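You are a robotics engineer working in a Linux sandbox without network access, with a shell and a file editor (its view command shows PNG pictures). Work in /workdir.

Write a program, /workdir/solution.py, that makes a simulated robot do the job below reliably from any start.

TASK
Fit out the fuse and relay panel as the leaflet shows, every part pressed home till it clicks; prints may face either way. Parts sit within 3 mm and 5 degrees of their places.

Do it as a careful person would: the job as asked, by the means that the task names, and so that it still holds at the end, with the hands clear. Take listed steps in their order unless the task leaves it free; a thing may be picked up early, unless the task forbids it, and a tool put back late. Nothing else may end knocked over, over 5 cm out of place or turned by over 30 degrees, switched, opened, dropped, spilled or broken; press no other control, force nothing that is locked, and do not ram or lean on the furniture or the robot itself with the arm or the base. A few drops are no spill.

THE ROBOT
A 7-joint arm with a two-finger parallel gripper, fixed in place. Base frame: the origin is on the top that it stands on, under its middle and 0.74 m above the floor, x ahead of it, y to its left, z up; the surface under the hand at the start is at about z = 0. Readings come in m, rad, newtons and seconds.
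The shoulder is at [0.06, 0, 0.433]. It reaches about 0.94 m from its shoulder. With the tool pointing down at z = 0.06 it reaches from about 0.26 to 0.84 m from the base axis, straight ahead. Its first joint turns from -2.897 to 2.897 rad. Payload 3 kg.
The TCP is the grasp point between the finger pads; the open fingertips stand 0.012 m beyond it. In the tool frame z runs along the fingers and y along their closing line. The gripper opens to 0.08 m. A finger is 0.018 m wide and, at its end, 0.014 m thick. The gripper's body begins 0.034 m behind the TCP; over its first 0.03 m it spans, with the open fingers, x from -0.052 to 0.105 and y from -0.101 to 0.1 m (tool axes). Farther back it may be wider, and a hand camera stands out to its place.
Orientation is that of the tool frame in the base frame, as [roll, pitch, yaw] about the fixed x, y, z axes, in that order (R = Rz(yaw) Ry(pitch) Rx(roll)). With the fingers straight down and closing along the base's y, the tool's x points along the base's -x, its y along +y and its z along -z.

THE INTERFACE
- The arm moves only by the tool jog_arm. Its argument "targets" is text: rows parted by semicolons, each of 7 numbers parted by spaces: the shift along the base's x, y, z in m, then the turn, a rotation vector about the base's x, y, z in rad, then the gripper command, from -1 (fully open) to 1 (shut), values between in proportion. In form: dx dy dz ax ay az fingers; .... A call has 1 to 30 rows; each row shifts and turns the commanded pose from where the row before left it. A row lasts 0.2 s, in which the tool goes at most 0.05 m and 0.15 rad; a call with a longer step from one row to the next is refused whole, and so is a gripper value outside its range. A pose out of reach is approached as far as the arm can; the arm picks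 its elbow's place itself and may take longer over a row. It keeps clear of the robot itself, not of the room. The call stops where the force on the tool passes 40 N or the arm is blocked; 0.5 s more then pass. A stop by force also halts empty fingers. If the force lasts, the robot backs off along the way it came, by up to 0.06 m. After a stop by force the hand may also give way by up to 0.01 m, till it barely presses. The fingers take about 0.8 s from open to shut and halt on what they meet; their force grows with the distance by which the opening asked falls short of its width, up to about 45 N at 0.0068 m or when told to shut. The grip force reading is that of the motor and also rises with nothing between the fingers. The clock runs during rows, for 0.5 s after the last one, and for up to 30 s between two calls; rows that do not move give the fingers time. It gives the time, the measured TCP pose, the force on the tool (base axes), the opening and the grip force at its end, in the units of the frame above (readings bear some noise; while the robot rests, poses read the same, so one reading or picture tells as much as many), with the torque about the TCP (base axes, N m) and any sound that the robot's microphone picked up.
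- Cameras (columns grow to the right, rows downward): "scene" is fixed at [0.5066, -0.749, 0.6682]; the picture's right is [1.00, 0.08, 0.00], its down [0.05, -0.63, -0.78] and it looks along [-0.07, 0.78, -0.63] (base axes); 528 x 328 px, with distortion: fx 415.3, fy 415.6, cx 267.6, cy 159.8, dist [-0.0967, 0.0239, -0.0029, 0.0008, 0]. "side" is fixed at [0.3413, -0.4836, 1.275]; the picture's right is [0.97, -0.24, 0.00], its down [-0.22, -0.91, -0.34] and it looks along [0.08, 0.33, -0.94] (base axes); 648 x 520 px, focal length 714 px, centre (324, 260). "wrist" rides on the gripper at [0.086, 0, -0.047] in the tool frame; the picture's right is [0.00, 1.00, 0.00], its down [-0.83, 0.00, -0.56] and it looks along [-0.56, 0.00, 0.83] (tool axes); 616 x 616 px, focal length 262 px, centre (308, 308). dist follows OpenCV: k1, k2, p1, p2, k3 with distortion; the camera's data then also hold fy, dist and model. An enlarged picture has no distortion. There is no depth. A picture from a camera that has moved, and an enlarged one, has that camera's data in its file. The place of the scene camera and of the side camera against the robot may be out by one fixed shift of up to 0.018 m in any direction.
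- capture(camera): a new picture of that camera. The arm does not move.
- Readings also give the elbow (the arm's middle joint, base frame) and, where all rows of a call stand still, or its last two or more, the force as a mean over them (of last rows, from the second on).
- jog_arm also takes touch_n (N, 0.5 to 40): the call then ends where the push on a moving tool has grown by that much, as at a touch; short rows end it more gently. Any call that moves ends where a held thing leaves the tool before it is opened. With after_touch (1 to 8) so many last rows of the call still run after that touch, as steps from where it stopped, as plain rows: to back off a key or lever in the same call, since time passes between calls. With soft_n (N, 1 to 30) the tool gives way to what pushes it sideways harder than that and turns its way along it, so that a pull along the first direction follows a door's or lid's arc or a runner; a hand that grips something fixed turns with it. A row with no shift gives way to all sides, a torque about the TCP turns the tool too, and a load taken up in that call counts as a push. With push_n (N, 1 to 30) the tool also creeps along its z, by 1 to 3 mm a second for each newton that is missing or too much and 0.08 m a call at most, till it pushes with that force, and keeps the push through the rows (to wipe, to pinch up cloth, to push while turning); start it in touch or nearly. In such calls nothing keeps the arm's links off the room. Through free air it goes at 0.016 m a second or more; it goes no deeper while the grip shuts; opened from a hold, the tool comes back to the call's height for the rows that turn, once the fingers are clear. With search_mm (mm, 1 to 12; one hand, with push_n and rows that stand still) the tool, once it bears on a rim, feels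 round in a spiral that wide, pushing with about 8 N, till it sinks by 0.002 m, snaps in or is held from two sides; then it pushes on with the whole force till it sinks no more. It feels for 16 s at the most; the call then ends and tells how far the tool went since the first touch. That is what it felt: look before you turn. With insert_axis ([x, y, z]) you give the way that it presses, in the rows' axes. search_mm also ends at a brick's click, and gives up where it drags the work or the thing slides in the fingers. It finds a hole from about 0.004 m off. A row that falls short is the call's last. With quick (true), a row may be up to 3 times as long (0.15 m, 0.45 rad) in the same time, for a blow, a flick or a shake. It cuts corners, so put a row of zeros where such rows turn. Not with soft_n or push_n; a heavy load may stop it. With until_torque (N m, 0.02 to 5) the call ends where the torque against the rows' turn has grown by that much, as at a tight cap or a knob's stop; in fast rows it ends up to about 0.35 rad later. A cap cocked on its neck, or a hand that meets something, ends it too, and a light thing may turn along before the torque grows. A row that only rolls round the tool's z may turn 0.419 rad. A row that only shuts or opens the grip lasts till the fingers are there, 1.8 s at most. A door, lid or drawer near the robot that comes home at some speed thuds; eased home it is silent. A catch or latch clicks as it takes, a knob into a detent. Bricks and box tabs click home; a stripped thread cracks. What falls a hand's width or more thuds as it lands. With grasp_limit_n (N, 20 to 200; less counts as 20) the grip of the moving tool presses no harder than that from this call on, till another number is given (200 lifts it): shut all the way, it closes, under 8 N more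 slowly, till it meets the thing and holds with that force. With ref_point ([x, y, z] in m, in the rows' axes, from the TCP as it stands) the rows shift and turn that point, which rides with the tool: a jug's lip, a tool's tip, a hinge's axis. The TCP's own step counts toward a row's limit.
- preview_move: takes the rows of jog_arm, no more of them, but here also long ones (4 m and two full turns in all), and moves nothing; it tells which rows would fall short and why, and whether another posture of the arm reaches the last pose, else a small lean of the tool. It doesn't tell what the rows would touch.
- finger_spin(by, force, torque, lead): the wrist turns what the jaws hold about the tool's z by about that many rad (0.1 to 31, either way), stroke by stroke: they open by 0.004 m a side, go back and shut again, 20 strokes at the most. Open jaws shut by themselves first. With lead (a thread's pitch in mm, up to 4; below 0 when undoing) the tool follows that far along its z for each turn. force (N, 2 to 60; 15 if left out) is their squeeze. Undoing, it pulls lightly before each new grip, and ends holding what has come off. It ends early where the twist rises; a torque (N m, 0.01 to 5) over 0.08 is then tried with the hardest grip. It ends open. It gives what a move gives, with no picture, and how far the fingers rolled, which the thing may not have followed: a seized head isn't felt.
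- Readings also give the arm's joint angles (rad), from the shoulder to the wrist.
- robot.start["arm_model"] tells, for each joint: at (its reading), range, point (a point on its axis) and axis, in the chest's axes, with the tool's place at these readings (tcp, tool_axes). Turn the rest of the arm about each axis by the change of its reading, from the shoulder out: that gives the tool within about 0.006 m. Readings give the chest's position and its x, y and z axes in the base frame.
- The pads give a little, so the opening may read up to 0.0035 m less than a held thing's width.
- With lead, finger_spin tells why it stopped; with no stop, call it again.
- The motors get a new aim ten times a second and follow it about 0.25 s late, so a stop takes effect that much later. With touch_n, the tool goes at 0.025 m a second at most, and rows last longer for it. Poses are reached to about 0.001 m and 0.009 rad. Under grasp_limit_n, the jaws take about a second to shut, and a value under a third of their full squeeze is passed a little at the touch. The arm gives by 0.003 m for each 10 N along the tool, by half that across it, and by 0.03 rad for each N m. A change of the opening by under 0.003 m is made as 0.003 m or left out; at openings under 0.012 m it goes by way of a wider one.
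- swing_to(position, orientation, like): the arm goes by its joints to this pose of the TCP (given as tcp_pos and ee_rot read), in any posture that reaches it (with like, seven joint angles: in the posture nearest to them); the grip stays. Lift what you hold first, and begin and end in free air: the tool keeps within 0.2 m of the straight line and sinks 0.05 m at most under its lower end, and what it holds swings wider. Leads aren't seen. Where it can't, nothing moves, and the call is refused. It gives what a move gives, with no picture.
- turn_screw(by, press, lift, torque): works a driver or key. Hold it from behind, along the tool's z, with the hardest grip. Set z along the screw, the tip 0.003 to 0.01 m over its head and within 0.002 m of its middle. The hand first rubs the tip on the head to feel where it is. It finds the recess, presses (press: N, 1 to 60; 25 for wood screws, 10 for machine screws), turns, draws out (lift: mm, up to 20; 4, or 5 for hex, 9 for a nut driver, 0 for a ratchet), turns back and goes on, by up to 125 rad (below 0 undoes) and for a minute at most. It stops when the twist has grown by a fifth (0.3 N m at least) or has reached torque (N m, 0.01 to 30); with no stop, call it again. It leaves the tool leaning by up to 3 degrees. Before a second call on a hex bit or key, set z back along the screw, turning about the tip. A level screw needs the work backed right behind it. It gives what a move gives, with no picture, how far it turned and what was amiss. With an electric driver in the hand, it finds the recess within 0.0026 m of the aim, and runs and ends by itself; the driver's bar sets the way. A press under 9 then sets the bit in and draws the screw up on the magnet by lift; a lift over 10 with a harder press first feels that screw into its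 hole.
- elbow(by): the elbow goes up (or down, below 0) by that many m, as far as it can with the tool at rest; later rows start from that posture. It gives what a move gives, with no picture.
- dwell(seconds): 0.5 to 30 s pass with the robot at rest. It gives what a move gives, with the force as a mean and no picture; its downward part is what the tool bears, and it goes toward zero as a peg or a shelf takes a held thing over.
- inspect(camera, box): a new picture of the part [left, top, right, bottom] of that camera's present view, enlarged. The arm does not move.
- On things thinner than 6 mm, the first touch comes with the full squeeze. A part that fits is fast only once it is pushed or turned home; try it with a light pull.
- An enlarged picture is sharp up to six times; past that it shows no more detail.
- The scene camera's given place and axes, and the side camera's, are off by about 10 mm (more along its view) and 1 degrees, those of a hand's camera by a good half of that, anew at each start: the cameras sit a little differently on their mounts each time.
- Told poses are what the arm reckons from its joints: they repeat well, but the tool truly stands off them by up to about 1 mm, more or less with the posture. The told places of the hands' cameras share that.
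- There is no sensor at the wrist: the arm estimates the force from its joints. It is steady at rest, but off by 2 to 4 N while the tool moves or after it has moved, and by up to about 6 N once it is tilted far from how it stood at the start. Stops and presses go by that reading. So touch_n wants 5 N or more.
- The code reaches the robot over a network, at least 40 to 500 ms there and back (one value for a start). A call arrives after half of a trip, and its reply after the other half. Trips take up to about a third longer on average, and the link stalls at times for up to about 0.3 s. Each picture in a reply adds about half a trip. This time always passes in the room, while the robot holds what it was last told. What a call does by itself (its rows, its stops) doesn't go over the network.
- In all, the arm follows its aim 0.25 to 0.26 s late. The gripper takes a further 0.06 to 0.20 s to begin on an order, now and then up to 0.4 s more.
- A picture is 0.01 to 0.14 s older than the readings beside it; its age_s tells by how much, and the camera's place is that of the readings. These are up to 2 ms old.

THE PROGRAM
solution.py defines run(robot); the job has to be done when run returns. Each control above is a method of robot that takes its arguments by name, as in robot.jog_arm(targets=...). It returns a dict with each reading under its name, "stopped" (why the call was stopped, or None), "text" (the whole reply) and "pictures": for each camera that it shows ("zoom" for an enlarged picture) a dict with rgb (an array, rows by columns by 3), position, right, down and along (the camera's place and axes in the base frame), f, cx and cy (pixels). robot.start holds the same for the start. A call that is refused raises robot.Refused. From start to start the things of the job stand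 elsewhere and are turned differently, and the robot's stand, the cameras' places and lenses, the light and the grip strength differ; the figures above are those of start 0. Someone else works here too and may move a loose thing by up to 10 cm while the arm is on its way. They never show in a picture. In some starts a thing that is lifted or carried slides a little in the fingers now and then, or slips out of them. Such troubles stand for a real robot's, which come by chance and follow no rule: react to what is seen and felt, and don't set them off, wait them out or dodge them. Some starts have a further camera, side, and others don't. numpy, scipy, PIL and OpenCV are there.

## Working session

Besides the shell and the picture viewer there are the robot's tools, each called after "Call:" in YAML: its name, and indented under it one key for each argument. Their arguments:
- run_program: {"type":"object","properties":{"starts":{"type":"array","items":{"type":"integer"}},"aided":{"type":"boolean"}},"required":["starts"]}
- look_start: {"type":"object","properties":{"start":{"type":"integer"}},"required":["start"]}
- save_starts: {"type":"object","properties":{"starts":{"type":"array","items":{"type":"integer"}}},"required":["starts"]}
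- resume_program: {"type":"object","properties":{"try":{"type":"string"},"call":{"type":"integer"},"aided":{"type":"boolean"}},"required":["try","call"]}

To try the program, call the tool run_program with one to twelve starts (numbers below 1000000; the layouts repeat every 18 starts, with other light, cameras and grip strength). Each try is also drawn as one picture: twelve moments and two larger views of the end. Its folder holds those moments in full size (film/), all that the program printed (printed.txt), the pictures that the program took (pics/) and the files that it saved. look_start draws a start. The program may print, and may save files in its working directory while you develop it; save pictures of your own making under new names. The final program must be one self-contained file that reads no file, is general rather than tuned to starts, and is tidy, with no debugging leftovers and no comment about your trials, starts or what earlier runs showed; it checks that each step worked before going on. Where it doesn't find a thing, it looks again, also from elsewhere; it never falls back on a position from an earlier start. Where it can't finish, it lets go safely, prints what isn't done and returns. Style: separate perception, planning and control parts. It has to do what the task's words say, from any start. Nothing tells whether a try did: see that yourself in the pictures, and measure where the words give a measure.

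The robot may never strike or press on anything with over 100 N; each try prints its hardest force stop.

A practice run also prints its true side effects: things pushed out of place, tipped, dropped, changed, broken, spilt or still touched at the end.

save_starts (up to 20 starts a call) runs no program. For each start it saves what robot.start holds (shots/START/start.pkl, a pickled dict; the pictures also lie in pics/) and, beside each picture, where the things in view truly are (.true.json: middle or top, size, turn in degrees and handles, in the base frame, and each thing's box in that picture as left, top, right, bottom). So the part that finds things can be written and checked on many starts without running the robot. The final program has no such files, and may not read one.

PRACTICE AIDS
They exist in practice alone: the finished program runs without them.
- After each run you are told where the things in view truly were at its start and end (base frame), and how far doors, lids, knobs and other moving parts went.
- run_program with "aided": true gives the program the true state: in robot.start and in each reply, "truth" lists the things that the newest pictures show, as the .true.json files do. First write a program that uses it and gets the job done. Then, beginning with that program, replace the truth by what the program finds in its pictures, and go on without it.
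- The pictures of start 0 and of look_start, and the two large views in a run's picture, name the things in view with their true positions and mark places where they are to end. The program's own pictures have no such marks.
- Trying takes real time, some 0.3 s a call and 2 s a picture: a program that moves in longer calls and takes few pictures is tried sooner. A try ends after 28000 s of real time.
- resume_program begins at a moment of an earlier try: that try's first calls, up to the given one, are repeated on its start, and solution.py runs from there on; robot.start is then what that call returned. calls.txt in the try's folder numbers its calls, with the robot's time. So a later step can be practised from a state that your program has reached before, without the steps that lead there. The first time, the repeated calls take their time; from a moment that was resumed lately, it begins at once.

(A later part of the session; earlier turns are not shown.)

```bash
cd /workdir/dev; cat src/34_fit.py src/36_survey.py
```

```text
# ======================================================================================
# Perception: fitting a part to pictures
# ======================================================================================

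TONE_WEIGHTS = np.array([1.0, 1.0, 0.7], np.float32)


class Likeness:
    """Tells how well tones go with a hue, which glare may wash out toward grey."""

    darkest = 1.0

    def __init__(self, hue, table):
        self.hue, self.table = np.array(hue, float), table
        self.vivid = norm(self.hue - GREY) > 0.4

    def __call__(self, tones):
        u, v = tones[..., 1] - self.table[1], tones[..., 2] - self.table[2]
        du, dv = self.hue - GREY
        along = ((u - GREY[0]) * du + (v - GREY[1]) * dv) / (du * du + dv * dv + 1e-6)
        along = np.clip(along, np.clip(0.4 / (np.hypot(du, dv) + 1e-6), 0.35, 0.8), 1.4)
        miss = (u - GREY[0] - along * du) ** 2 + (v - GREY[1] - along * dv) ** 2
        near = np.exp(-miss / (2 * (0.045 + 0.13 * along * np.hypot(du, dv)) ** 2))
        return near * (1 - 0.85 * np.exp(-(u * u + v * v) / (2 * 0.055 ** 2)))

    def rules_out(self, shape, frame, views):
        """Whether the place of a pale part is as dark as the panel, whose sockets resemble such parts."""
        points = apply(frame, shape.middle + CORNERS * shape.size / 4)
        levels = np.array([view.tones(view.project(points), 2)[:, 0] for view in views if not self.vivid])
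        return np.sum(levels < self.table[0] - self.darkest) > np.sum(levels > self.table[0] - self.darkest)


class Haze(Likeness):
    """The likeness to the clear cover, which is greener than any mix of the table's hue with grey, and never dark."""

    darkest = 0.6

    def __call__(self, tones):
        level, u, v = np.moveaxis(tones - self.table, -1, 0)
        return (np.clip((-0.92 * u - 0.4 * v) / 0.02 - 0.6, 0, 1) * np.clip((level + self.darkest) / 0.25 + 0.4, 0, 1)
                * np.clip(3 - np.hypot(u - self.hue[0], v - self.hue[1]) / 0.05, 0, 1))


def likeness_to(kind, table):
    return (Haze if kind.shape is COVER else Likeness)(kind.hue, table)


class Strangeness:
    """Tells how far tones are from having the table's hue."""

    vivid = False

    def __init__(self, table):
        self.table = table

    def __call__(self, tones):
        return np.clip(norm(tones[..., 1:] - self.table[1:], axis=-1) / 0.04 - 0.9, 0, 1)


def level_tones(views, grid):
    """For each view that takes in some of a grid: that window of the grid and the tones there."""
    for view in views:
        window = view.window(grid)
        if window is not None:
            points = grid.points[window]
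            yield window, view.tones(view.project(points), 0.6 * grid.step / view.pixel_size(points.mean(axis=(0, 1))))


def level_evidence(views, grid, likeness):
    """What the views agree on at a grid's level: the lie of edges (as a doubled angle) and the hue."""
    total = np.zeros(grid.points.shape[:2] + (4,), np.float32)
    for window, tones in level_tones(views, grid):
        dx, dy = (cv2.Sobel(tones, -1, *order, scale=1 / 8) * TONE_WEIGHTS for order in ((1, 0), (0, 1)))
        xx, yy, xy = (np.einsum('ijk,ijk->ij', *pair) for pair in ((dx, dx), (dy, dy), (dx, dy)))
        strength = xx + yy + 0.025 ** 2
        layers = np.dstack([(xx - yy) / strength, 2 * xy / strength, likeness(tones), np.ones_like(xx)])
        total[window] += np.where(np.isfinite(strength + tones[..., 0])[..., None], layers, 0)
    return total[..., :3] / np.maximum(total[..., 3:], 1)


def face_template(sides, yaw, step, reach):
    """Weights for the layers of level_evidence that answer to a rectangle."""
    cells = np.arange(-reach, reach + 1, dtype=np.float32) * step
    x = cells * np.cos(yaw) + cells[:, None] * np.sin(yaw)
    y = cells[:, None] * np.cos(yaw) - cells * np.sin(yaw)
    x, y = np.abs(x) - sides[0] / 2, np.abs(y) - sides[1] / 2
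    beyond = np.maximum(x, y)
    rim = region(np.maximum(1 - np.abs(beyond) / (1.3 * step), 0)) * np.sign(x - y)
    hue = region(beyond < 0) - 0.7 * region((beyond > 2 * step) & (beyond < 5 * step))
    return np.dstack([rim * np.cos(2 * yaw), rim * np.sin(2 * yaw), 0.7 * hue]).astype(np.float32)


def rests(shape):
    """The ways in which a shape may lie, as turns, with a quarter turn and its head up or down."""
    if shape is COVER:
        return [np.eye(4), turn(X * np.pi / 2)]
    lying = [turn(X * np.pi / 2), turn(Y * np.pi / 2)]
    return lying[:1 if shape in (BUNG, FUSE) else 2] + [turn(X * np.pi)]


def commonness(shape, frame):
    """The cover seldom lies on its narrow side."""
    return 0.7 if shape is COVER and abs(frame[2, 2]) < 0.7 else 1


def face_matches(sides, likeness, views, zone, halves, level, step, count):
    """The best level poses of a rectangle within a zone, with their scores; no two of them alike."""
    cells = int(norm(sides[:2]) / 2 / step) + 6
    yaws = np.linspace(0, np.pi, int(np.clip(max(sides[:2]) / step, 16, 60)), endpoint=False)
    grid = Grid(pose(Z * (level - zone[2, 3])) @ zone, *(np.array(halves) + cells * step), step)
    evidence = level_evidence(views, grid, likeness)
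    scores = np.array([cv2.matchTemplate(evidence, face_template(sides, yaw, step, cells), cv2.TM_CCORR)
                       for yaw in yaws])
    found, apart = [], int(0.6 * max(sides[:2]) / step)
    for _ in range(count):
        n, row, column = np.unravel_index(scores.argmax(), scores.shape)
        frame = pose(grid.place((column + cells, row + cells)), zone[:3, :3]) @ turn(Z * yaws[n])
        found.append((scores[n, row, column], frame))
        scores[np.abs(wrapped(2 * (yaws - yaws[n]))) < 1.8,
               max(row - apart, 0):row + apart, max(column - apart, 0):column + apart] = -1
    return found


def rough_poses(shape, likeness, views, zone, halves, floors, step, count):
    """Poses within a zone at which a top face of the shape shows, best first, with their scores."""
    found = []
    for rest, floor in itertools.product(rests(shape), floors):
        sides = np.abs(rest[:3, :3]) @ shape.size
        top = sides[2] * (0.5 if shape is BUNG and rest[2, 2] > -0.5 else 1)
        for score, frame in face_matches(sides, likeness, views, zone, halves, floor + top, step, count):
            frame = frame @ pose(Z * (sides[2] / 2 - top)) @ rest @ pose(-shape.middle)
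            found.append((score * commonness(shape, frame), frame))
    distinct = []
    for score, frame in ranked(found):
        if not any(alike(shape, frame, other) for _, other in distinct):
            distinct.append((score, frame))
    return distinct


def alike(shape, one, other):
    """Whether the shape's body takes up about the same room at two poses."""
    return (norm(middle(shape, one) - middle(shape, other)) < 0.5 * shape.size.max()
            and np.abs(np.sum(one[:3, :3] * other[:3, :3], axis=0)).min() > 0.85)


class Profiles:
    """How strongly the pictures show an edge, at offsets across each edge of a shape at a pose."""

    def __init__(self, shape, likeness, frame, views, blockers, reach):
        self.reach, self.step, self.pinned = reach, reach / 12, shape.on_pin.any()
        wide = np.arange(-15, 16) * self.step
        views = [view for view in views if view.shows(apply(frame, shape.points[::8]), Boxes()).any()]
        rows, strengths, marks = [np.zeros((0, 6 + 2 * len(views)))], [np.zeros((0, 25))], [np.zeros((0, 2), bool)]
        for n, view in enumerate(views):
            edges = shape.edges(apply(inv(frame), view.eye[None])[0])
            shown = view.shows(apply(frame, edges[0]), blockers)
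            if not shown.any():
                continue
            places, alongs, across, rim, pin = (item[shown] for item in edges)
            pixels, right, ahead = view.project(apply(frame, places + np.array([0 * across, across, alongs]) * MM))
            pixels = (pixels[:, None, None] + (right - pixels)[:, None, None] * wide[:, None] / MM
                      + (ahead - pixels)[:, None, None] * np.array([-0.6, 0, 0.6])[:, None, None])
            tones = view.tones(pixels, 0.6 * self.step / view.pixel_size(frame[:3, 3])).mean(axis=1)
            hue = likeness(tones)
            change = norm((tones[:, 4:-2] - tones[:, 2:-4]) * TONE_WEIGHTS, axis=2)
            inside, outside = hue[:, :-6], hue[:, 6:]
            fitting = np.where(pin[:, None], 1 - 0.8 * likeness.vivid * np.maximum(inside, outside),
                               np.where(rim[:, None], 0.15 + 0.85 * inside * (1 - 0.8 * likeness.vivid * outside),
                                        0.1 + 0.5 * np.minimum(inside, outside)))
            strengths.append(np.nan_to_num(change / (change + 0.1) * fitting))
            seen_as = np.zeros((len(places), len(views), 2))
            seen_as[:, n] = across @ frame[:3, :3].T @ view.frame[:3, :2]
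            rows.append(np.column_stack([across, np.cross(places - shape.middle, across),
                                         seen_as.reshape(len(places), -1)]))
            marks.append(np.column_stack([rim, pin]))
        self.rows, self.strengths = np.concatenate(rows), np.concatenate(strengths)
        self.rim, self.pin = np.concatenate(marks).T

    def search(self, spreads):
        """The small move of the shape that puts most of its edges on strong ones, by sampling."""
        chance = np.random.default_rng(0)
        mean, root = np.zeros(6), np.diag(spreads)
        starts = np.arange(len(self.rows)) * 25
        for _ in range(6):
            moves = mean + chance.normal(size=(150, 6)) @ root.T
            cells = np.clip(moves @ self.rows[:, :6].T / self.step + 12.5, 0, 24).astype(int)
            scores = self.strengths.ravel()[cells + starts].mean(axis=1) - 0.001 * np.sum((moves / spreads) ** 2, axis=1)
            best = moves[np.argsort(scores)[-20:]]
            mean, root = best.mean(axis=0), np.linalg.cholesky(np.cov(best.T) + 0.15 * root @ root.T)
        return mean

    def peaks(self, expected, spread):
        """The offset and the strength of the best edge near the expected offset of each point."""
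        level, offsets = self.strengths, np.arange(-11, 12) * self.step
        crest = (level[:, 1:-1] >= level[:, :-2]) & (level[:, 1:-1] > level[:, 2:])
        nearness = np.exp(-((offsets - expected[:, None]) / spread) ** 2 / 2)
        index, each = np.argmax(level[:, 1:-1] * crest * nearness, axis=1), np.arange(len(level))
        before, top, after = (level[each, index + k] for k in range(3))
        between = np.clip(0.5 * (after - before) / np.maximum(2 * top - before - after, 1e-6), -0.5, 0.5)
        return offsets[index] + between * self.step, top * crest[each, index]

    def polish(self, give):
        """The small move that puts the edges on their nearest peaks, and how well each then lies.

        Each camera may be a little off its place.
        """
        move = np.zeros(self.rows.shape[1])
        prior = np.diag(np.array([*give, *[0.3 * MM] * (len(move) - 6)]) ** -2.0)
        for spread in np.array([0.4, 0.3, 0.25, 0.2]) * self.reach:
            offsets, strengths = self.peaks(self.rows @ move, spread)
            support = strengths / (1 + ((offsets - self.rows @ move) / spread) ** 2) ** 2
            weights = support / (0.4 * self.reach) ** 2
            move = np.linalg.solve(self.rows.T @ (self.rows * weights[:, None]) + prior,
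                                   self.rows.T @ (weights * offsets))
        return move[:6], support

    def score(self, support):
        """Sums up how well the edges lie.

        The outline counts only as far as it shows on all sides; pins that are out of sight count as middling.
        """
        def mean(among, unseen=0.0):
            return (np.sum(support * among) + 5 * unseen) / (among.sum() + 5)

        outline = self.rim & ~self.pin
        facing = np.concatenate([self.rows[:, :3], -self.rows[:, :3]], axis=1).argmax(axis=1)
        sides = [outline & (facing == n) for n in range(6)]
        weakest = sorted(mean(side) for side in sides if side.sum() > 0.04 * outline.sum())[:2]
        return ((mean(outline) + sum(weakest) / 2) / 2 + 0.7 * mean(~self.rim & ~self.pin)
                + 0.5 * mean(self.pin, 0.5 * self.pinned * mean(outline)))


def fit_pose(shape, likeness, frame, views, blockers, reaches, give=(5 * MM,) * 3 + (0.3,) * 3):
    """The pose near a given one at which the shape's edges lie on those of the pictures, after its score.

    give tells how far the pose may be out along and about each of the shape's axes.
    """
    levers = np.array([1, 1, 1, *(norm(shape.size * (1 - np.eye(3)), axis=1) / 2)])
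    for reach in reaches:
        profiles = Profiles(shape, likeness, frame, views, blockers, reach)
        if not len(profiles.rows):
            return 0, frame
        if reach > 1.5 * MM:
            move = profiles.search(np.minimum(0.35 * reach / levers, give))
            support = profiles.peaks(profiles.rows[:, :6] @ move, 0.15 * reach)
            support = support[1] / (1 + ((support[0] - profiles.rows[:, :6] @ move) / (0.15 * reach)) ** 2) ** 2
        else:
            move, support = profiles.polish(give)
        frame = moved(shape, frame, move)
    return profiles.score(support), frame


def best(fits):
    return max(fits, key=lambda fit: fit[0])


def ranked(fits):
    return sorted(fits, key=lambda fit: -fit[0])


def reversals(shape, frame):
    """The turns, in a shape's own axes, that leave it as it lies or put it end for end."""
    return [0 * Z] if shape is COVER else [0 * Z, np.pi * (X if abs(frame[2, 0]) > 0.7 else Y)]


def locate(shape, likeness, seeds, views, blockers, credence):
    """The best credible fit from rough poses, which may be end for end, on the wrong side or propped up."""
    def fit(frame, spin, reaches):
        score, frame = fit_pose(shape, likeness, moved(shape, frame, [0, 0, 0, *spin]), views, blockers, reaches)
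        return 0 if likeness.rules_out(shape, frame, views) else score * credence(shape, frame), frame

    fits = [fit(frame, spin, (5 * MM, 2.5 * MM)) for frame in seeds for spin in reversals(shape, frame)]
    for _, frame in ranked(fits)[:2]:
        for axis in np.eye(3)[np.argsort(np.abs(frame[2, :3]))[:2]]:
            lean = 0.35 * 0.03 / max(norm(shape.size * (1 - axis)), 0.03)
            fits += [fit(frame, axis * lean * side, (5 * MM, 5 * MM, 2.5 * MM)) for side in (-1, 1)]
    _, frame = best(fits)
    square = shape is not BUNG and abs(shape.size[0] - shape.size[1]) < 4.5 * MM
    return best(fit(frame, spin, (4 * MM, 2 * MM, 1.2 * MM, 1.2 * MM))
                for spin in reversals(shape, frame) + [Z * np.pi / 2] * int(square))
# ======================================================================================
# Perception: the survey of the bench
# ======================================================================================

FAINT = 0.04
LEVEL = (0.05, 0.05, 0.001, 0.002, 0.002, 0.2)


def table_tone(views, panel):
    seen = [tones.reshape(-1, 3) for _, tones in level_tones(views, Grid(panel @ pose(-Y * 0.08), 0.4, 0.2, 0.005))]
    return np.nanmedian(np.concatenate(seen), axis=0)


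def find_leaflet(views, panel, table):
    """The leaflet stands behind the panel: a wide stretch without the table's hue."""
    grid = Grid(panel @ pose((0, 0.22, 0)), 0.5, 0.14, 0.004)
    paper = level_evidence(views, grid, Strangeness(table))[..., 2]

    def pattern(x, y):
        return [region((np.abs(x) < 0.2) & (y > 0) & (y < 0.03))
                - region((np.abs(x) < 0.2) & (y < 0) & (y > -0.03))
                - 0.5 * region((np.abs(np.abs(x) - 0.24) < 0.02) & (np.abs(y - 0.01) < 0.01))]

    frame, score = best_match(grid, [paper], pattern, 0.27, np.arange(-30, 31, 2) * DEG)
    if score < 0.3:
        return None
    return fit_pose(PAGE, Strangeness(table), frame, views, Boxes(), (0.025, 0.012, 0.005), LEVEL)[1]


def holder_contrast(board, frame, views, grey):
    """By how much more edges show on a board's holders than between them."""
    grid = Grid(frame @ pose(Z * board.size[2]), 0.08, 0.065, 0.0015)
    edges = norm(level_evidence(views, grid, grey)[..., :2], axis=2)
    away = board.solid[1:].at(frame).distances(grid.points).min(axis=2)
    return edges[away < 0.001].mean() - edges[away > 0.005].mean()


def find_boards(views, panel, table):
    """The poses of the two boards that the parts came on."""
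    grey = Likeness(GREY, table)
    fits = []
    for _, rough in face_matches(BOARDS[0].size, grey, views, panel, (0.45, 0.32), 0.008, 0.004, 6):
        rough[2, 3] = panel[2, 3]
        if norm(rough[:2, 3] - panel[:2, 3]) > 0.12:
            for (n, board), yaw in itertools.product(enumerate(BOARDS), (0, np.pi)):
                score, frame = fit_pose(board, grey, rough @ turn(Z * yaw), views, Boxes(), (0.01, 0.004), LEVEL)
                fits.append((score + holder_contrast(board, frame, views, grey), frame, n))
    boards = {}
    for score, frame, n in ranked(fits):
        if score > 0.4 and n not in boards and all(norm(frame[:2, 3] - at[:2, 3]) > 0.12 for at in boards.values()):
            boards[n] = frame
    return boards


def hue_spots(kind, likeness, views, zone, halves, count):
    """The middles of the most marked patches of a part's hue and size."""
    grid = Grid(pose(Z * (0.6 * kind.shape.size.min() + 0.004)) @ zone, *halves, 0.002)
    total = np.zeros(grid.points.shape[:2] + (2,), np.float32)
    for window, tones in level_tones(views, grid):
        hue = likeness(tones)
        total[window] += np.dstack([np.nan_to_num(hue), np.isfinite(hue)])
    hue, size = total[..., 0] / np.maximum(total[..., 1], 1), kind.shape.size.max() / grid.step
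    patches = blur(hue, 0.22 * size) - blur(hue, 0.7 * size)
    peaks = np.argwhere((patches == ndimage.maximum_filter(patches, int(size))) & (patches > 0.02))
    peaks = peaks[np.argsort(-patches[tuple(peaks.T)])][:count]
    return grid.place(peaks[:, ::-1]) * [1, 1, 0] + Z * zone[2, 3]


def candidates(kind, table, views, zone, halves, fixtures, credence):
    """Poses within a zone at which a part may lie, best first, with their scores."""
    shape, likeness = kind.shape, likeness_to(kind, table)
    step = np.clip(shape.size.max() / 15, 1.0 * MM, 2.2 * MM)
    floors = zone[2, 3] + np.array([0, 0.008])
    if (likeness.vivid or shape is FUSE) and min(halves) > 0.04:
        reach = [0.008 + 0.2 * shape.size.max()] * 2
        rough = [pair for spot in hue_spots(kind, likeness, views, zone, halves, 4 if likeness.vivid else 20)
                 for pair in rough_poses(shape, likeness, views, pose(spot), reach, floors, step, 2)]
    else:
        rough = rough_poses(shape, likeness, views, zone, halves, floors, step, 25 if min(halves) > 0.04 else 3)
    rough = [(score, frame) for score, frame in ranked(rough)
             if fixtures.clearance(shape.body, frame[None])[0] > -0.0085 and not likeness.rules_out(shape, frame, views)]
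    fits = []
    for score, frame in rough[:8 if likeness.vivid else 16]:
        fit, frame = best(fit_pose(shape, likeness, moved(shape, frame, [0, 0, 0, *spin]), views, fixtures.grown(-MM),
                                   (6 * MM, 3 * MM)) for spin in reversals(shape, frame))
        afloat = np.clip(min(underside(shape, frame), fixtures.clearance(shape.solid, frame[None])[0]), 0, 1)
        fits.append((fit * score * credence(shape, raised(frame, 2 * MM)) / (1 + (afloat / 0.01) ** 2), frame))
    return fits


def assign(options):
    """For each kind one of its scored poses, or none: the likeliest choice in which no two overlap."""
    beam = [(1.0, {})]
    for kind, fits in sorted(options.items(), key=lambda item: -item[0].shape.size.prod()):
        frames, grown = np.array([frame for _, frame in fits]).reshape(-1, 4, 4), []
        for total, chosen in beam:
            taken = sum((other.shape.body.at(frame) for other, (_, frame) in chosen.items()), Boxes())
            free = np.flatnonzero(taken.clearance(kind.shape.body, frames) > -2.5 * MM)
            grown += [(total * fits[n][0], {**chosen, kind: fits[n]}) for n in free[:3]] + [(total * FAINT, chosen)]
        beam = sorted(grown, key=lambda state: -state[0])[:40]
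    return beam[0][1]


def pinpoint(kind, table, views, guess, floor, blockers, credence):
    """The best fit of a part in close pictures of the place where it is thought to lie."""
    shape, likeness = kind.shape, likeness_to(kind, table)
    step = np.clip(shape.size.max() / 25, 0.7 * MM, 2 * MM)
    rough = rough_poses(shape, likeness, views, pose(middle(shape, guess)), [0.04 if shape is COVER else 0.016] * 2,
                        floor + np.array([0, 0.008]), step, 2)
    seeds = [guess] + [frame for _, frame in rough if credence(shape, frame) > 0.2][:3]
    if shape is not COVER:
        return locate(shape, likeness, seeds, views, blockers, credence)
    seeds += [guess @ pose(X * shift) for shift in np.arange(-60, 61, 8) * MM]
    score, frame = locate(shape, likeness, seeds, views, blockers, credence)
    return score, lid_side(views, frame)


def lid_side(views, frame):
    """The pose of a cover that lies flat, turned over if need be: its lid is paler and bluer than its clear walls."""
    over = moved(COVER, frame, [0, 0, 0, np.pi, 0, 0])
    upright, upturned = (frame, over) if frame[2, 2] > 0 else (over, frame)
    face = Grid(np.eye(4), *(COVER.size[:2] / 2 - 2 * MM), MM).points.reshape(-1, 3)
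    leads, weights = [], []
    for view in views:
        eye, tints = apply(inv(upright), view.eye[None])[0], []
        for own, other in ((COVER.size[2], 0), (0, COVER.size[2])):
            points = face + Z * own
            beyond = points + (eye - points) * (other - own) / (eye[2] - own)
            alone = np.any(np.abs(beyond[:, :2]) > COVER.size[:2] / 2 + MM, axis=1)
            tint = view.tones(view.project(apply(upright, points)), 1) @ [0.5, -1, 1]
            tints.append(tint[alone & np.isfinite(tint)])
        if min(map(len, tints)) > 50:
            leads.append(np.median(tints[0]) - np.median(tints[1]))
            weights.append(min(map(len, tints)))
    if upright[2, 2] < 0.8 or not leads:
        return frame
    return upright if np.average(leads, weights=weights) > 0.03 else upturned


def settled(kind, table, views, fit, floors, blockers):
    """The pose of a fitted part: flat on one of the floors, if that explains the pictures about as well."""
    shape, (score, frame) = kind.shape, fit
    frame = squared(shape, frame)
    flat = laid(shape, frame, min(floors, key=lambda floor: abs(floor - underside(shape, frame))))
    tilt = norm(difference(flat, frame)[1])
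    if tilt > 10 * DEG or abs(middle(shape, flat)[2] - middle(shape, frame)[2]) > 3 * MM:
        return frame
    flat_score, refitted = refit(kind, table, views, flat, blockers, (2 * MM, 1.2 * MM, 1.2 * MM))
    if flat_score < 0.85 * score and tilt * norm(shape.size) > 2.6 * MM:
        return frame
    return laid(shape, refitted, underside(shape, flat))


def refit(kind, table, views, frame, blockers, reaches):
    """The fit of a part that may have shifted and turned on its floor."""
    up = np.abs(frame[2, :3])
    give = np.concatenate([(3 - 2.8 * up) * MM, 0.004 + 0.1 * up])
    return fit_pose(kind.shape, likeness_to(kind, table), frame, views, blockers, reaches, give)


def slide_in_hand(kind, table, view, local):
    """How far a part has shifted and turned between the fingers, in its own axes."""
    across, centre = np.abs(local[:3, 1]), pose(kind.shape.middle)
    give = np.concatenate([(3 - 2.9 * across) * MM, 0.004 + 0.12 * across])
    _, frame = fit_pose(kind.shape, likeness_to(kind, table), view.tool @ inv(local), [view], Boxes(),
                        (5 * MM, 2.5 * MM, 1.2 * MM, 0.8 * MM), give)
    return difference(local @ inv(view.tool) @ frame @ centre, centre)
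```

```bash
cd /workdir/dev; cat src/40_bench.py src/50_arm.py src/55_views.py src/70_driver.py
```

```text
# ======================================================================================
# What is known of the bench
# ======================================================================================

class Bench:
    """Where things stand, in the base frame."""

    def __init__(self, panel):
        self.panel = panel
        self.table = None
        self.leaflet = None
        self.boards = {}
        self.parts = {}
        self.fitted = []
        self.shunned = []

    def cleared(self):
        """The same bench without the loose parts."""
        bench = copy.copy(self)
        bench.parts = {kind: self.parts[kind] for kind in self.fitted}
        return bench

    def missing(self):
        return [kind for kind in KIT if kind not in self.fitted]

    def place(self, x, y, z=0.0):
        return apply(self.panel, np.array([[x, y, z]]))[0]

    def home(self, kind):
        return self.panel @ kind.home

    def depth(self):
        """How far behind the panel the bench may be used: as far as the leaflet's prop."""
        return 0.3 if self.leaflet is None else apply(inv(self.panel), self.leaflet[None, :3, 3])[0, 1] + 0.19

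    def screens(self):
        """The things that stand high enough to hide parts."""
        return STAND + (Boxes() if self.leaflet is None else LEAFLET.at(self.leaflet))

    def fixtures(self):
        return sum((BOARDS[n].solid.at(frame) for n, frame in self.boards.items()), PANEL.at(self.panel))

    def credence(self, shape, frame):
        """How far a part's pose can be believed: it does not sink into the top, a board, the housing or fitted parts."""
        solid = sum((BOARDS[n].solid.at(at) for n, at in self.boards.items()), PANEL[:2].at(self.panel))
        solid += Boxes() if shape is COVER else self.cleared().loose()
        gap = min(underside(shape, frame) - self.panel[2, 3], solid.clearance(shape.body, frame[None])[0])
        return commonness(shape, frame) / (1 + (max(-gap - 3 * MM, 0) / (4 * MM)) ** 2)

    def floor_under(self, kind, place):
        """The height of the top, the panel's deck or the other part on which a part lies with its middle at a place."""
        on_deck = place[2] > DECK and PANEL.at(self.panel).distances(place).min() < 0.03
        enter, leave = self.loose(kind).crossings(place[None], -Z[None])
        return max([self.panel[2, 3] + DECK * on_deck, *(place[2] - enter[(enter < leave) & (enter > 0)])])

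    def perches(self, kind):
        """The tops of the other parts that a part may have fallen on: a level frame, its half sides and the part below."""
        for other, frame in self.parts.items():
            if other is not kind and other.shape not in (FUSE, BUNG):
                corners = other.shape.body.at(frame).corners()[0]
                yield pose([*corners.mean(axis=0)[:2], corners[:, 2].max()]), np.ptp(corners, axis=0)[:2] / 2, other.shape.body.at(frame)

    def loose(self, *without):
        return sum((kind.shape.solid.at(frame) for kind, frame in self.parts.items() if kind not in without), Boxes())

    def room(self):
        """The top, and what the arm keeps out of: the back, the space over it and the unsurveyed corners."""
        back = self.depth() / MM
        return Boxes.spanning((-2000, 2000, -2000, 2000, -100, 0), (-2000, 2000, back, 1000, 0, 1500),
                              (-2000, 2000, back - 150, 1000, 560, 1500),
                              (-2000, -445, 262, 1000, 0, 230), (445, 2000, 262, 1000, 0, 230)).at(self.panel)

    def obstacles(self, *without):
        return self.room() + self.screens() + self.fixtures() + self.loose(*without)
# ======================================================================================
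# Planning: the arm
# ======================================================================================

PALM = (Boxes.spanning((-21, 21, -102, 102, -60, -34), (-33, 33, -104, 104, -108, -42),
                       (-52, -20, -40, 40, -100, -45))
        + Boxes.spanning((-15, 15, -18, 18, -14, 14)).at(pose((0.091, 0, -0.0635)) @ turn(-Y * 34 * DEG))
        + Boxes.spanning((20, 85, -10, 10, -105, -62)))
STAND = Boxes.spanning((-200, 149, -135, 218, 66, 104), (-130, 110, -90, 150, 0, 66),
                       (-100, 105, -100, 100, 100, 240), (-20, 137, -75, 75, 100, 400), (-190, -130, 140, 200, 100, 1100))


def fingers(opening, shut_to=None):
    """The fingers at an opening, or all that they sweep as they close to shut_to."""
    outer, inner = opening / 2 / MM, (opening if shut_to is None else shut_to) / 2 / MM
    steps = ((9, 14.3, -6, 12), (9, 18.5, -13, -6), (10, 23, -20, -13), (11, 31, -34, -20))
    return Boxes.spanning(*[(-half, half, side * inner, side * (outer + thick), z0, z1)
                            for side in (-1, 1) for half, thick, z0, z1 in steps])


def steps_between(start, goal, spacing):
    """Postures on the straight way from one to another, up to and with the last."""
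    return np.linspace(start, goal, int(np.abs(goal - start).max() / spacing) + 2)[1:]


def straight_wrist(joints):
    return abs(joints[5]) < 0.13


def way_through(start, goal, lures, clear):
    """Postures that lead from one to another by clear legs; or None. Trees grow from both ends toward the lures."""
    trees = [[start]], [[goal]]
    for n, lure in enumerate(lures):
        own, other = trees[n % 2], trees[1 - n % 2]
        branch = min(own, key=lambda path: norm(path[-1] - lure))
        tip = branch[-1] + (lure - branch[-1]) * min(0.7 / norm(lure - branch[-1]), 1)
        if not straight_wrist(tip) and clear(branch[-1], tip):
            own.append(branch + [tip])
            rest = min(other, key=lambda path: norm(path[-1] - tip))
            if clear(tip, rest[-1]):
                return (own[-1] + rest[::-1])[::1 - 2 * (n % 2)]
    return None


def shortened(path, clear):
    """The postures after the first that a path cannot do without."""
    if len(path) == 1:
        return []
    onward = next(n for n in range(len(path) - 1, 0, -1) if n == 1 or clear(path[0], path[n]))
    return [path[onward]] + shortened(path[onward:], clear)


class Arm:
    """Kinematics of the arm, from the model that the robot gives of itself."""

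    def __init__(self, start):
        model = start['arm_model']
        chest = pose(start['chest position'], np.transpose(start['chest axes']))
        self.rest = np.array(model['at'])
        self.low, self.high = np.array(model['range']).T
        self.points = apply(chest, np.array(model['point']))
        self.axes = unit(np.array(model['axis']) @ chest[:3, :3].T)
        self.tool = chest @ pose(model['tcp'], Rotation.from_matrix(np.transpose(model['tool_axes'])).as_matrix())
        self.cross = np.cross(np.eye(3), self.axes[:, None])
        self.shoulder, self.refused = self.points[1], []
        elbow, wrist, flange = self.points[[3, 5, 6]]
        upper, bend, fore, side, along = self.axes[2:]
        head = flange - along * ((flange - wrist) @ along)
        balls = [(2, self.shoulder + upper * 0.23, 0.065), (2, elbow - bend * 0.05, 0.066), (3, elbow + bend * 0.05, 0.066),
                 (4, wrist - fore * 0.30, 0.06), (4, wrist - fore * 0.23, 0.06),
                 (4, wrist - fore * 0.17 + side * 0.045, 0.05), (4, wrist - fore * 0.12 + side * 0.08, 0.04),
                 (4, wrist - fore * 0.06 + side * 0.085, 0.045), (4, wrist + side * 0.07, 0.062),
                 (5, wrist, 0.06), (5, head - along * 0.035, 0.06), (5, head + along * 0.02, 0.058),
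                 (6, head + along * 0.075, 0.058)]
        self.ball_links, self.ball_centres, self.ball_radii = map(np.array, zip(*balls))

    def links(self, joints):
        """How each link has moved since the rest posture, for a stack of postures."""
        angle = (joints - self.rest)[..., None, None]
        spin = np.eye(3) + np.sin(angle) * self.cross + (1 - np.cos(angle)) * (self.cross @ self.cross)
        moves = pose(self.points - np.einsum('njab,jb->nja', spin, self.points), spin)
        for j in range(1, 7):
            moves[:, j] = moves[:, j - 1] @ moves[:, j]
        return moves

    def tools(self, joints):
        return self.links(np.atleast_2d(joints))[:, 6] @ self.tool

    def jacobians(self, joints):
        """The tool's poses, and how they change with the joints (turns weighted by a lever)."""
        moves = self.links(joints)
        tools = moves[:, 6] @ self.tool
        axes = np.einsum('njab,jb->nja', moves[..., :3, :3], self.axes)
        points = np.einsum('njab,jb->nja', moves[..., :3, :3], self.points) + moves[..., :3, 3]
        rows = np.concatenate([np.cross(axes, tools[:, None, :3, 3] - points), 0.25 * axes], axis=2)
        return tools, np.swapaxes(rows, 1, 2)

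    def solve(self, goals, seeds, steps=12, swivel=None):
        """Postures near the seeds that put the tool at the goals, and which of them do."""
        joints = np.array(seeds, float)
        for step in range(steps + 1):
            tools, jacobian = self.jacobians(joints)
            shift, spin = difference(goals, tools)
            error = np.concatenate([shift, 0.25 * spin], axis=1)
            if step == steps:
                break
            damping = 2e-5 + 0.1 * np.sum(error ** 2, axis=1)[:, None, None]
            wish = np.zeros_like(joints)
            if swivel is not None and step < steps - 6:
                wish[:, 2] = 0.3 * (swivel - joints[:, 2])
                wish += np.maximum(self.low + 0.35 - joints, 0) - np.maximum(joints - self.high + 0.35, 0)
                error -= np.einsum('nij,nj->ni', jacobian, wish)
            square = jacobian @ np.swapaxes(jacobian, 1, 2) + damping * np.eye(6)
            change = wish + np.einsum('nij,ni->nj', jacobian, np.linalg.solve(square, error[..., None])[..., 0])
            change *= 0.5 / np.maximum(np.abs(change).max(axis=1, keepdims=True), 0.5)
            joints = np.clip(joints + change, self.low + 0.04, self.high - 0.04)
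        return joints, norm(error, axis=1) < 0.0005

    def postures(self, goals):
        """Several elbow-up postures for each goal: the goal's index and the joints."""
        starts = ((0, 0, 0.5), (0.5, -1.3, 0.8), (-0.5, 1.3, 0.8), (0.3, 2.2, 0.7), (-0.3, -2.2, 0.7))
        index = np.repeat(np.arange(len(goals)), len(starts))
        wrists = goals[index, :3, 3] - 0.2 * goals[index, :3, 2] - self.shoulder
        reach = np.clip(norm(wrists[:, :2], axis=1), 0.3, 0.75)
        seeds = np.zeros((len(index), 7))
        seeds[:, [2, 4, 5]] = np.tile(starts, (len(goals), 1))
        seeds[:, 1], seeds[:, 3] = 2.4 * reach - 0.7, 3.7 - 3.2 * reach
        seeds[:, 0] = heading(wrists) - seeds[:, 2] * np.cos(seeds[:, 1])
        left = np.swapaxes(self.tools(seeds)[:, :3, :3], 1, 2) @ goals[index, :3, :3]
        middle = (self.low[6] + self.high[6]) / 2
        roll = np.arctan2(left[:, 1, 0] - left[:, 0, 1], left[:, 0, 0] + left[:, 1, 1])
        seeds[:, 6] = middle + wrapped(roll - middle)
        joints, reached = self.solve(goals[index], seeds, steps=26, swivel=seeds[:, 2].copy())
        return index[reached], joints[reached]

    def strain(self, joints):
        """How ill a posture is suited to fine moves, or how like one that the arm did not take."""
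        slack = np.minimum(joints - self.low, self.high - joints)
        weakest = np.linalg.svd(self.jacobians(joints)[1], compute_uv=False)[:, -1]
        return (np.sum(np.maximum(0.35 - slack, 0) ** 2, axis=1) * 30 + 0.4 * joints[:, 2] ** 2
                + 0.08 * joints[:, 4] ** 2 + np.maximum(0.07 - weakest, 0) * 30
                + sum(3 * np.exp(-norm(joints - other, axis=1) / 0.6) for other in self.refused))

    def clearance(self, joints, obstacles):
        """The least gap between the obstacles and the links."""
        moves = self.links(joints)[:, self.ball_links]
        centres = np.einsum('nkab,kb->nka', moves[..., :3, :3], self.ball_centres) + moves[..., :3, 3]
        return (obstacles.distances(centres).min(axis=2) - self.ball_radii).min(axis=1)

    def route(self, start, goal, hand, obstacles):
        """Postures that lead clear of the obstacles to the goal, which is the last of them; or None."""
        def gaps(joints):
            return np.minimum(self.clearance(joints, obstacles), obstacles.clearance(hand, self.tools(joints)))

        def clear(a, b):
            joints = steps_between(a, b, 0.04)
            tools = self.tools(joints)[:, :3, 3]
            wanted = [gap - 0.003 + 0.15 * norm(tools - end, axis=1) for gap, end in zip(end_gaps, ends)]
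            return np.all(gaps(joints) >= np.minimum(np.minimum(*wanted), 0.025))

        end_gaps, ends = gaps(np.array([start, goal])), self.tools([start, goal])[:, :3, 3]
        if clear(start, goal):
            return [goal]
        chance, spreads = np.random.default_rng(0), np.linspace(0.2, 1, 1200)[:, None]
        lures = start + chance.uniform(0, 1, spreads.shape) * (goal - start) + chance.normal(0, spreads, (len(spreads), 7))
        lures = np.clip(lures, self.low + 0.1, self.high - 0.1)
        path = way_through(start, goal, lures[gaps(lures) >= 0.025], clear)
        return path and shortened(path, clear)
# ======================================================================================
# Planning: postures and places to look from
# ======================================================================================

def best_posture(arm, goals, costs, hand, obstacles, joints_now, inertia=0.2, margin=0.02):
    """The cheapest goal that the arm reaches with room to spare: the goal and the joints."""
    free = np.flatnonzero(obstacles.clearance(hand, goals) >= margin)
    free = free[np.argsort(costs[free])]
    for batch in np.array_split(free, len(free) // 80 + 1):
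        if not len(batch):
            continue
        index, joints = arm.postures(goals[batch])
        if len(index):
            total = (costs[batch[index]] + 0.5 * arm.strain(joints) + inertia * norm(joints - joints_now, axis=1)
                     + np.where(arm.clearance(joints, obstacles) >= margin, 0, np.inf))
            if np.isfinite(total.min()):
                return goals[batch[index[total.argmin()]]], joints[total.argmin()]
    return None


def lookouts(place, toward, distance, mount, blockers, roll=None):
    """Tool poses from which the camera sees a place, clear of the fingers, and their costs.

    The wish is a camera at that distance in the direction toward, seen from the place.
    """
    goals, costs = [], []
    around = np.arange(8) * np.pi / 4
    leans = [(0, 0)] + [(lean * DEG, side) for lean in (12, 25, 40) for side in around]
    rolls = np.arange(12) * np.pi / 6
    aside = unit(np.cross(toward, X if abs(toward[0]) < 0.9 else Y))
    for lean, side in leans:
        ray = -Rotation.from_rotvec(lean * Rotation.from_rotvec(toward * side).apply(aside)).apply(toward)
        screened = blockers.grown(0.008).block((place - ray * 0.04)[None], -ray[None])[0]
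        ups = np.stack([np.cos(rolls), np.sin(rolls), 0 * rolls], axis=1)
        rights = unit(np.cross(ups, ray))
        axes = np.stack([rights, np.cross(ray, rights), np.broadcast_to(ray, rights.shape)], axis=2)
        for stretch in (1, 1.35):
            cameras = pose(place - ray * distance * stretch, axes) @ turn(-X * 17 * DEG)
            goals.append(cameras @ inv(mount))
            unwished = 0 * rolls if roll is None else 0.8 * np.abs(wrapped(rolls - roll))
            costs.append(3 * lean + 2 * (stretch - 1) + 4 * screened + unwished + 0.5 * (1 + goals[-1][:, 2, 2]))
    return np.concatenate(goals), np.concatenate(costs)
# ======================================================================================
# Control: the robot's calls
# ======================================================================================

class Trouble(Exception):
    """A step did not work out."""


class Miss(Trouble):
    """The hand did not get hold of a part."""


class Driver:
    """Moves the robot and keeps its latest readings."""

    def __init__(self, robot):
        self.robot = robot
        self.mount = Mount()
        self.command = -1.0
        self.clicks = 0
        self.note(robot.start)
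        self.aim = self.tool
        self.mount.note(self.tool, View(robot.start['pictures']['wrist']).told)

    def note(self, reply):
        self.reply = reply
        self.tool = pose(reply['tcp_pos'], Rotation.from_euler('xyz', reply['ee_rot']).as_matrix())
        self.joints = np.array(reply['joint angles'])
        self.force = np.array(reply['ft_force'])
        self.opening = reply['grip_width']
        heard = [line for line in reply['text'].splitlines() if line.startswith('heard')]
        self.clicks += any('snap' in line or 'click' in line for line in heard)

    def swing(self, goal, joints):
        """Go by the joints to a pose; tells whether the arm took the order."""
        angles = Rotation.from_matrix(goal[:3, :3]).as_euler('xyz')
        try:
            self.note(self.robot.swing_to(position=goal[:3, 3].tolist(), orientation=angles.tolist(),
                                          like=joints.tolist()))
        except self.robot.Refused:
            return False
        if not self.settle(goal):
            raise Trouble('a swing was stopped')
        return True

    def follow(self, *legs, **options):
        """Go straight from goal to goal, each given with its longest step a row; tells whether the tool got there."""
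        rows, start = [], self.aim
        for goal, step in legs:
            shift, spin = difference(goal, start)
            count = int(np.ceil(max(norm(shift) / step, norm(spin) / 0.1, 1)))
            rows += [' '.join(f'{value:.6f}' for value in (*shift / count, *spin / count, self.command))] * count
            start = goal
        for done in range(0, len(rows), 30):
            self.note(self.robot.jog_arm(targets=';'.join(rows[done:done + 30]), **options))
            if self.reply['stopped']:
                break
        return self.settle(start)

    def glide(self, goal, step=0.025, **options):
        return self.follow((goal, step), **options)

    def feel(self, near, goal, force):
        """Go to a pose near a goal and creep on; tells whether the tool met that force on the way."""
        return not self.follow((near, 5 * MM), (goal, 1.2 * MM), touch_n=force)

    def touch(self, near, goal):
        """Feel for a light touch; an early one is tried again, since the force reading wavers as the arm sets off."""
        met = self.feel(near, goal, 6)
        return self.feel(near, goal, 8) if met and self.tool[2, 3] > near[2, 3] - 2 * MM else met

    def withdraw(self, way):
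        """Back out along an approach, slowly at first; go on after a stop."""
        for _ in range(2):
            if self.follow((pose(way.back * 0.015) @ self.aim, 5 * MM), (way.hover, 0.025)):
                return

    def search(self, millimetres):
        """Bear down lightly and feel round in a spiral until the tool sinks."""
        self.note(self.robot.jog_arm(targets=f'0 0 0 0 0 0 {self.command}', push_n=10, search_mm=millimetres,
                                     insert_axis=[0, 0, -1]))
        self.aim = self.tool

    def settle(self, goal):
        arrived = not self.reply['stopped'] and 'out of reach' not in self.reply['text']
        self.aim = goal if arrived else self.tool
        return arrived

    def grip(self, opening, limit=200):
        command = float(np.clip(1 - opening / 0.04, -1, 1))
        if command != self.command:
            self.command = command
            self.glide(self.aim, grasp_limit_n=limit)

    def look(self):
        return self.wrist_view(self.robot.capture(camera='wrist')['pictures']['wrist'])

    def zoom(self, place, radius):
        """An enlarged picture of a ball round a place."""
        whole = View(self.robot.start['pictures']['wrist'], self.mount)
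        whole.told = self.tool @ self.mount.told()
        size = len(whole.rgb)
        local = apply(inv(whole.frame), place[None])[0]
        half = np.clip(whole.focal[0] * radius * norm(local) / local[2] ** 2, size / 12, size / 2)
        column, row = np.clip(whole.project(place), half, size - half)
        box = [int(column - half), int(row - half), int(column - half) + int(2 * half), int(row - half) + int(2 * half)]
        return self.wrist_view(self.robot.inspect(camera='wrist', box=box)['pictures']['zoom'])

    def wrist_view(self, picture):
        view = View(picture, self.mount)
        self.mount.note(self.tool, view.told)
        view.tool, view.opening = view.told @ inv(self.mount.told()), self.opening
        return view
```

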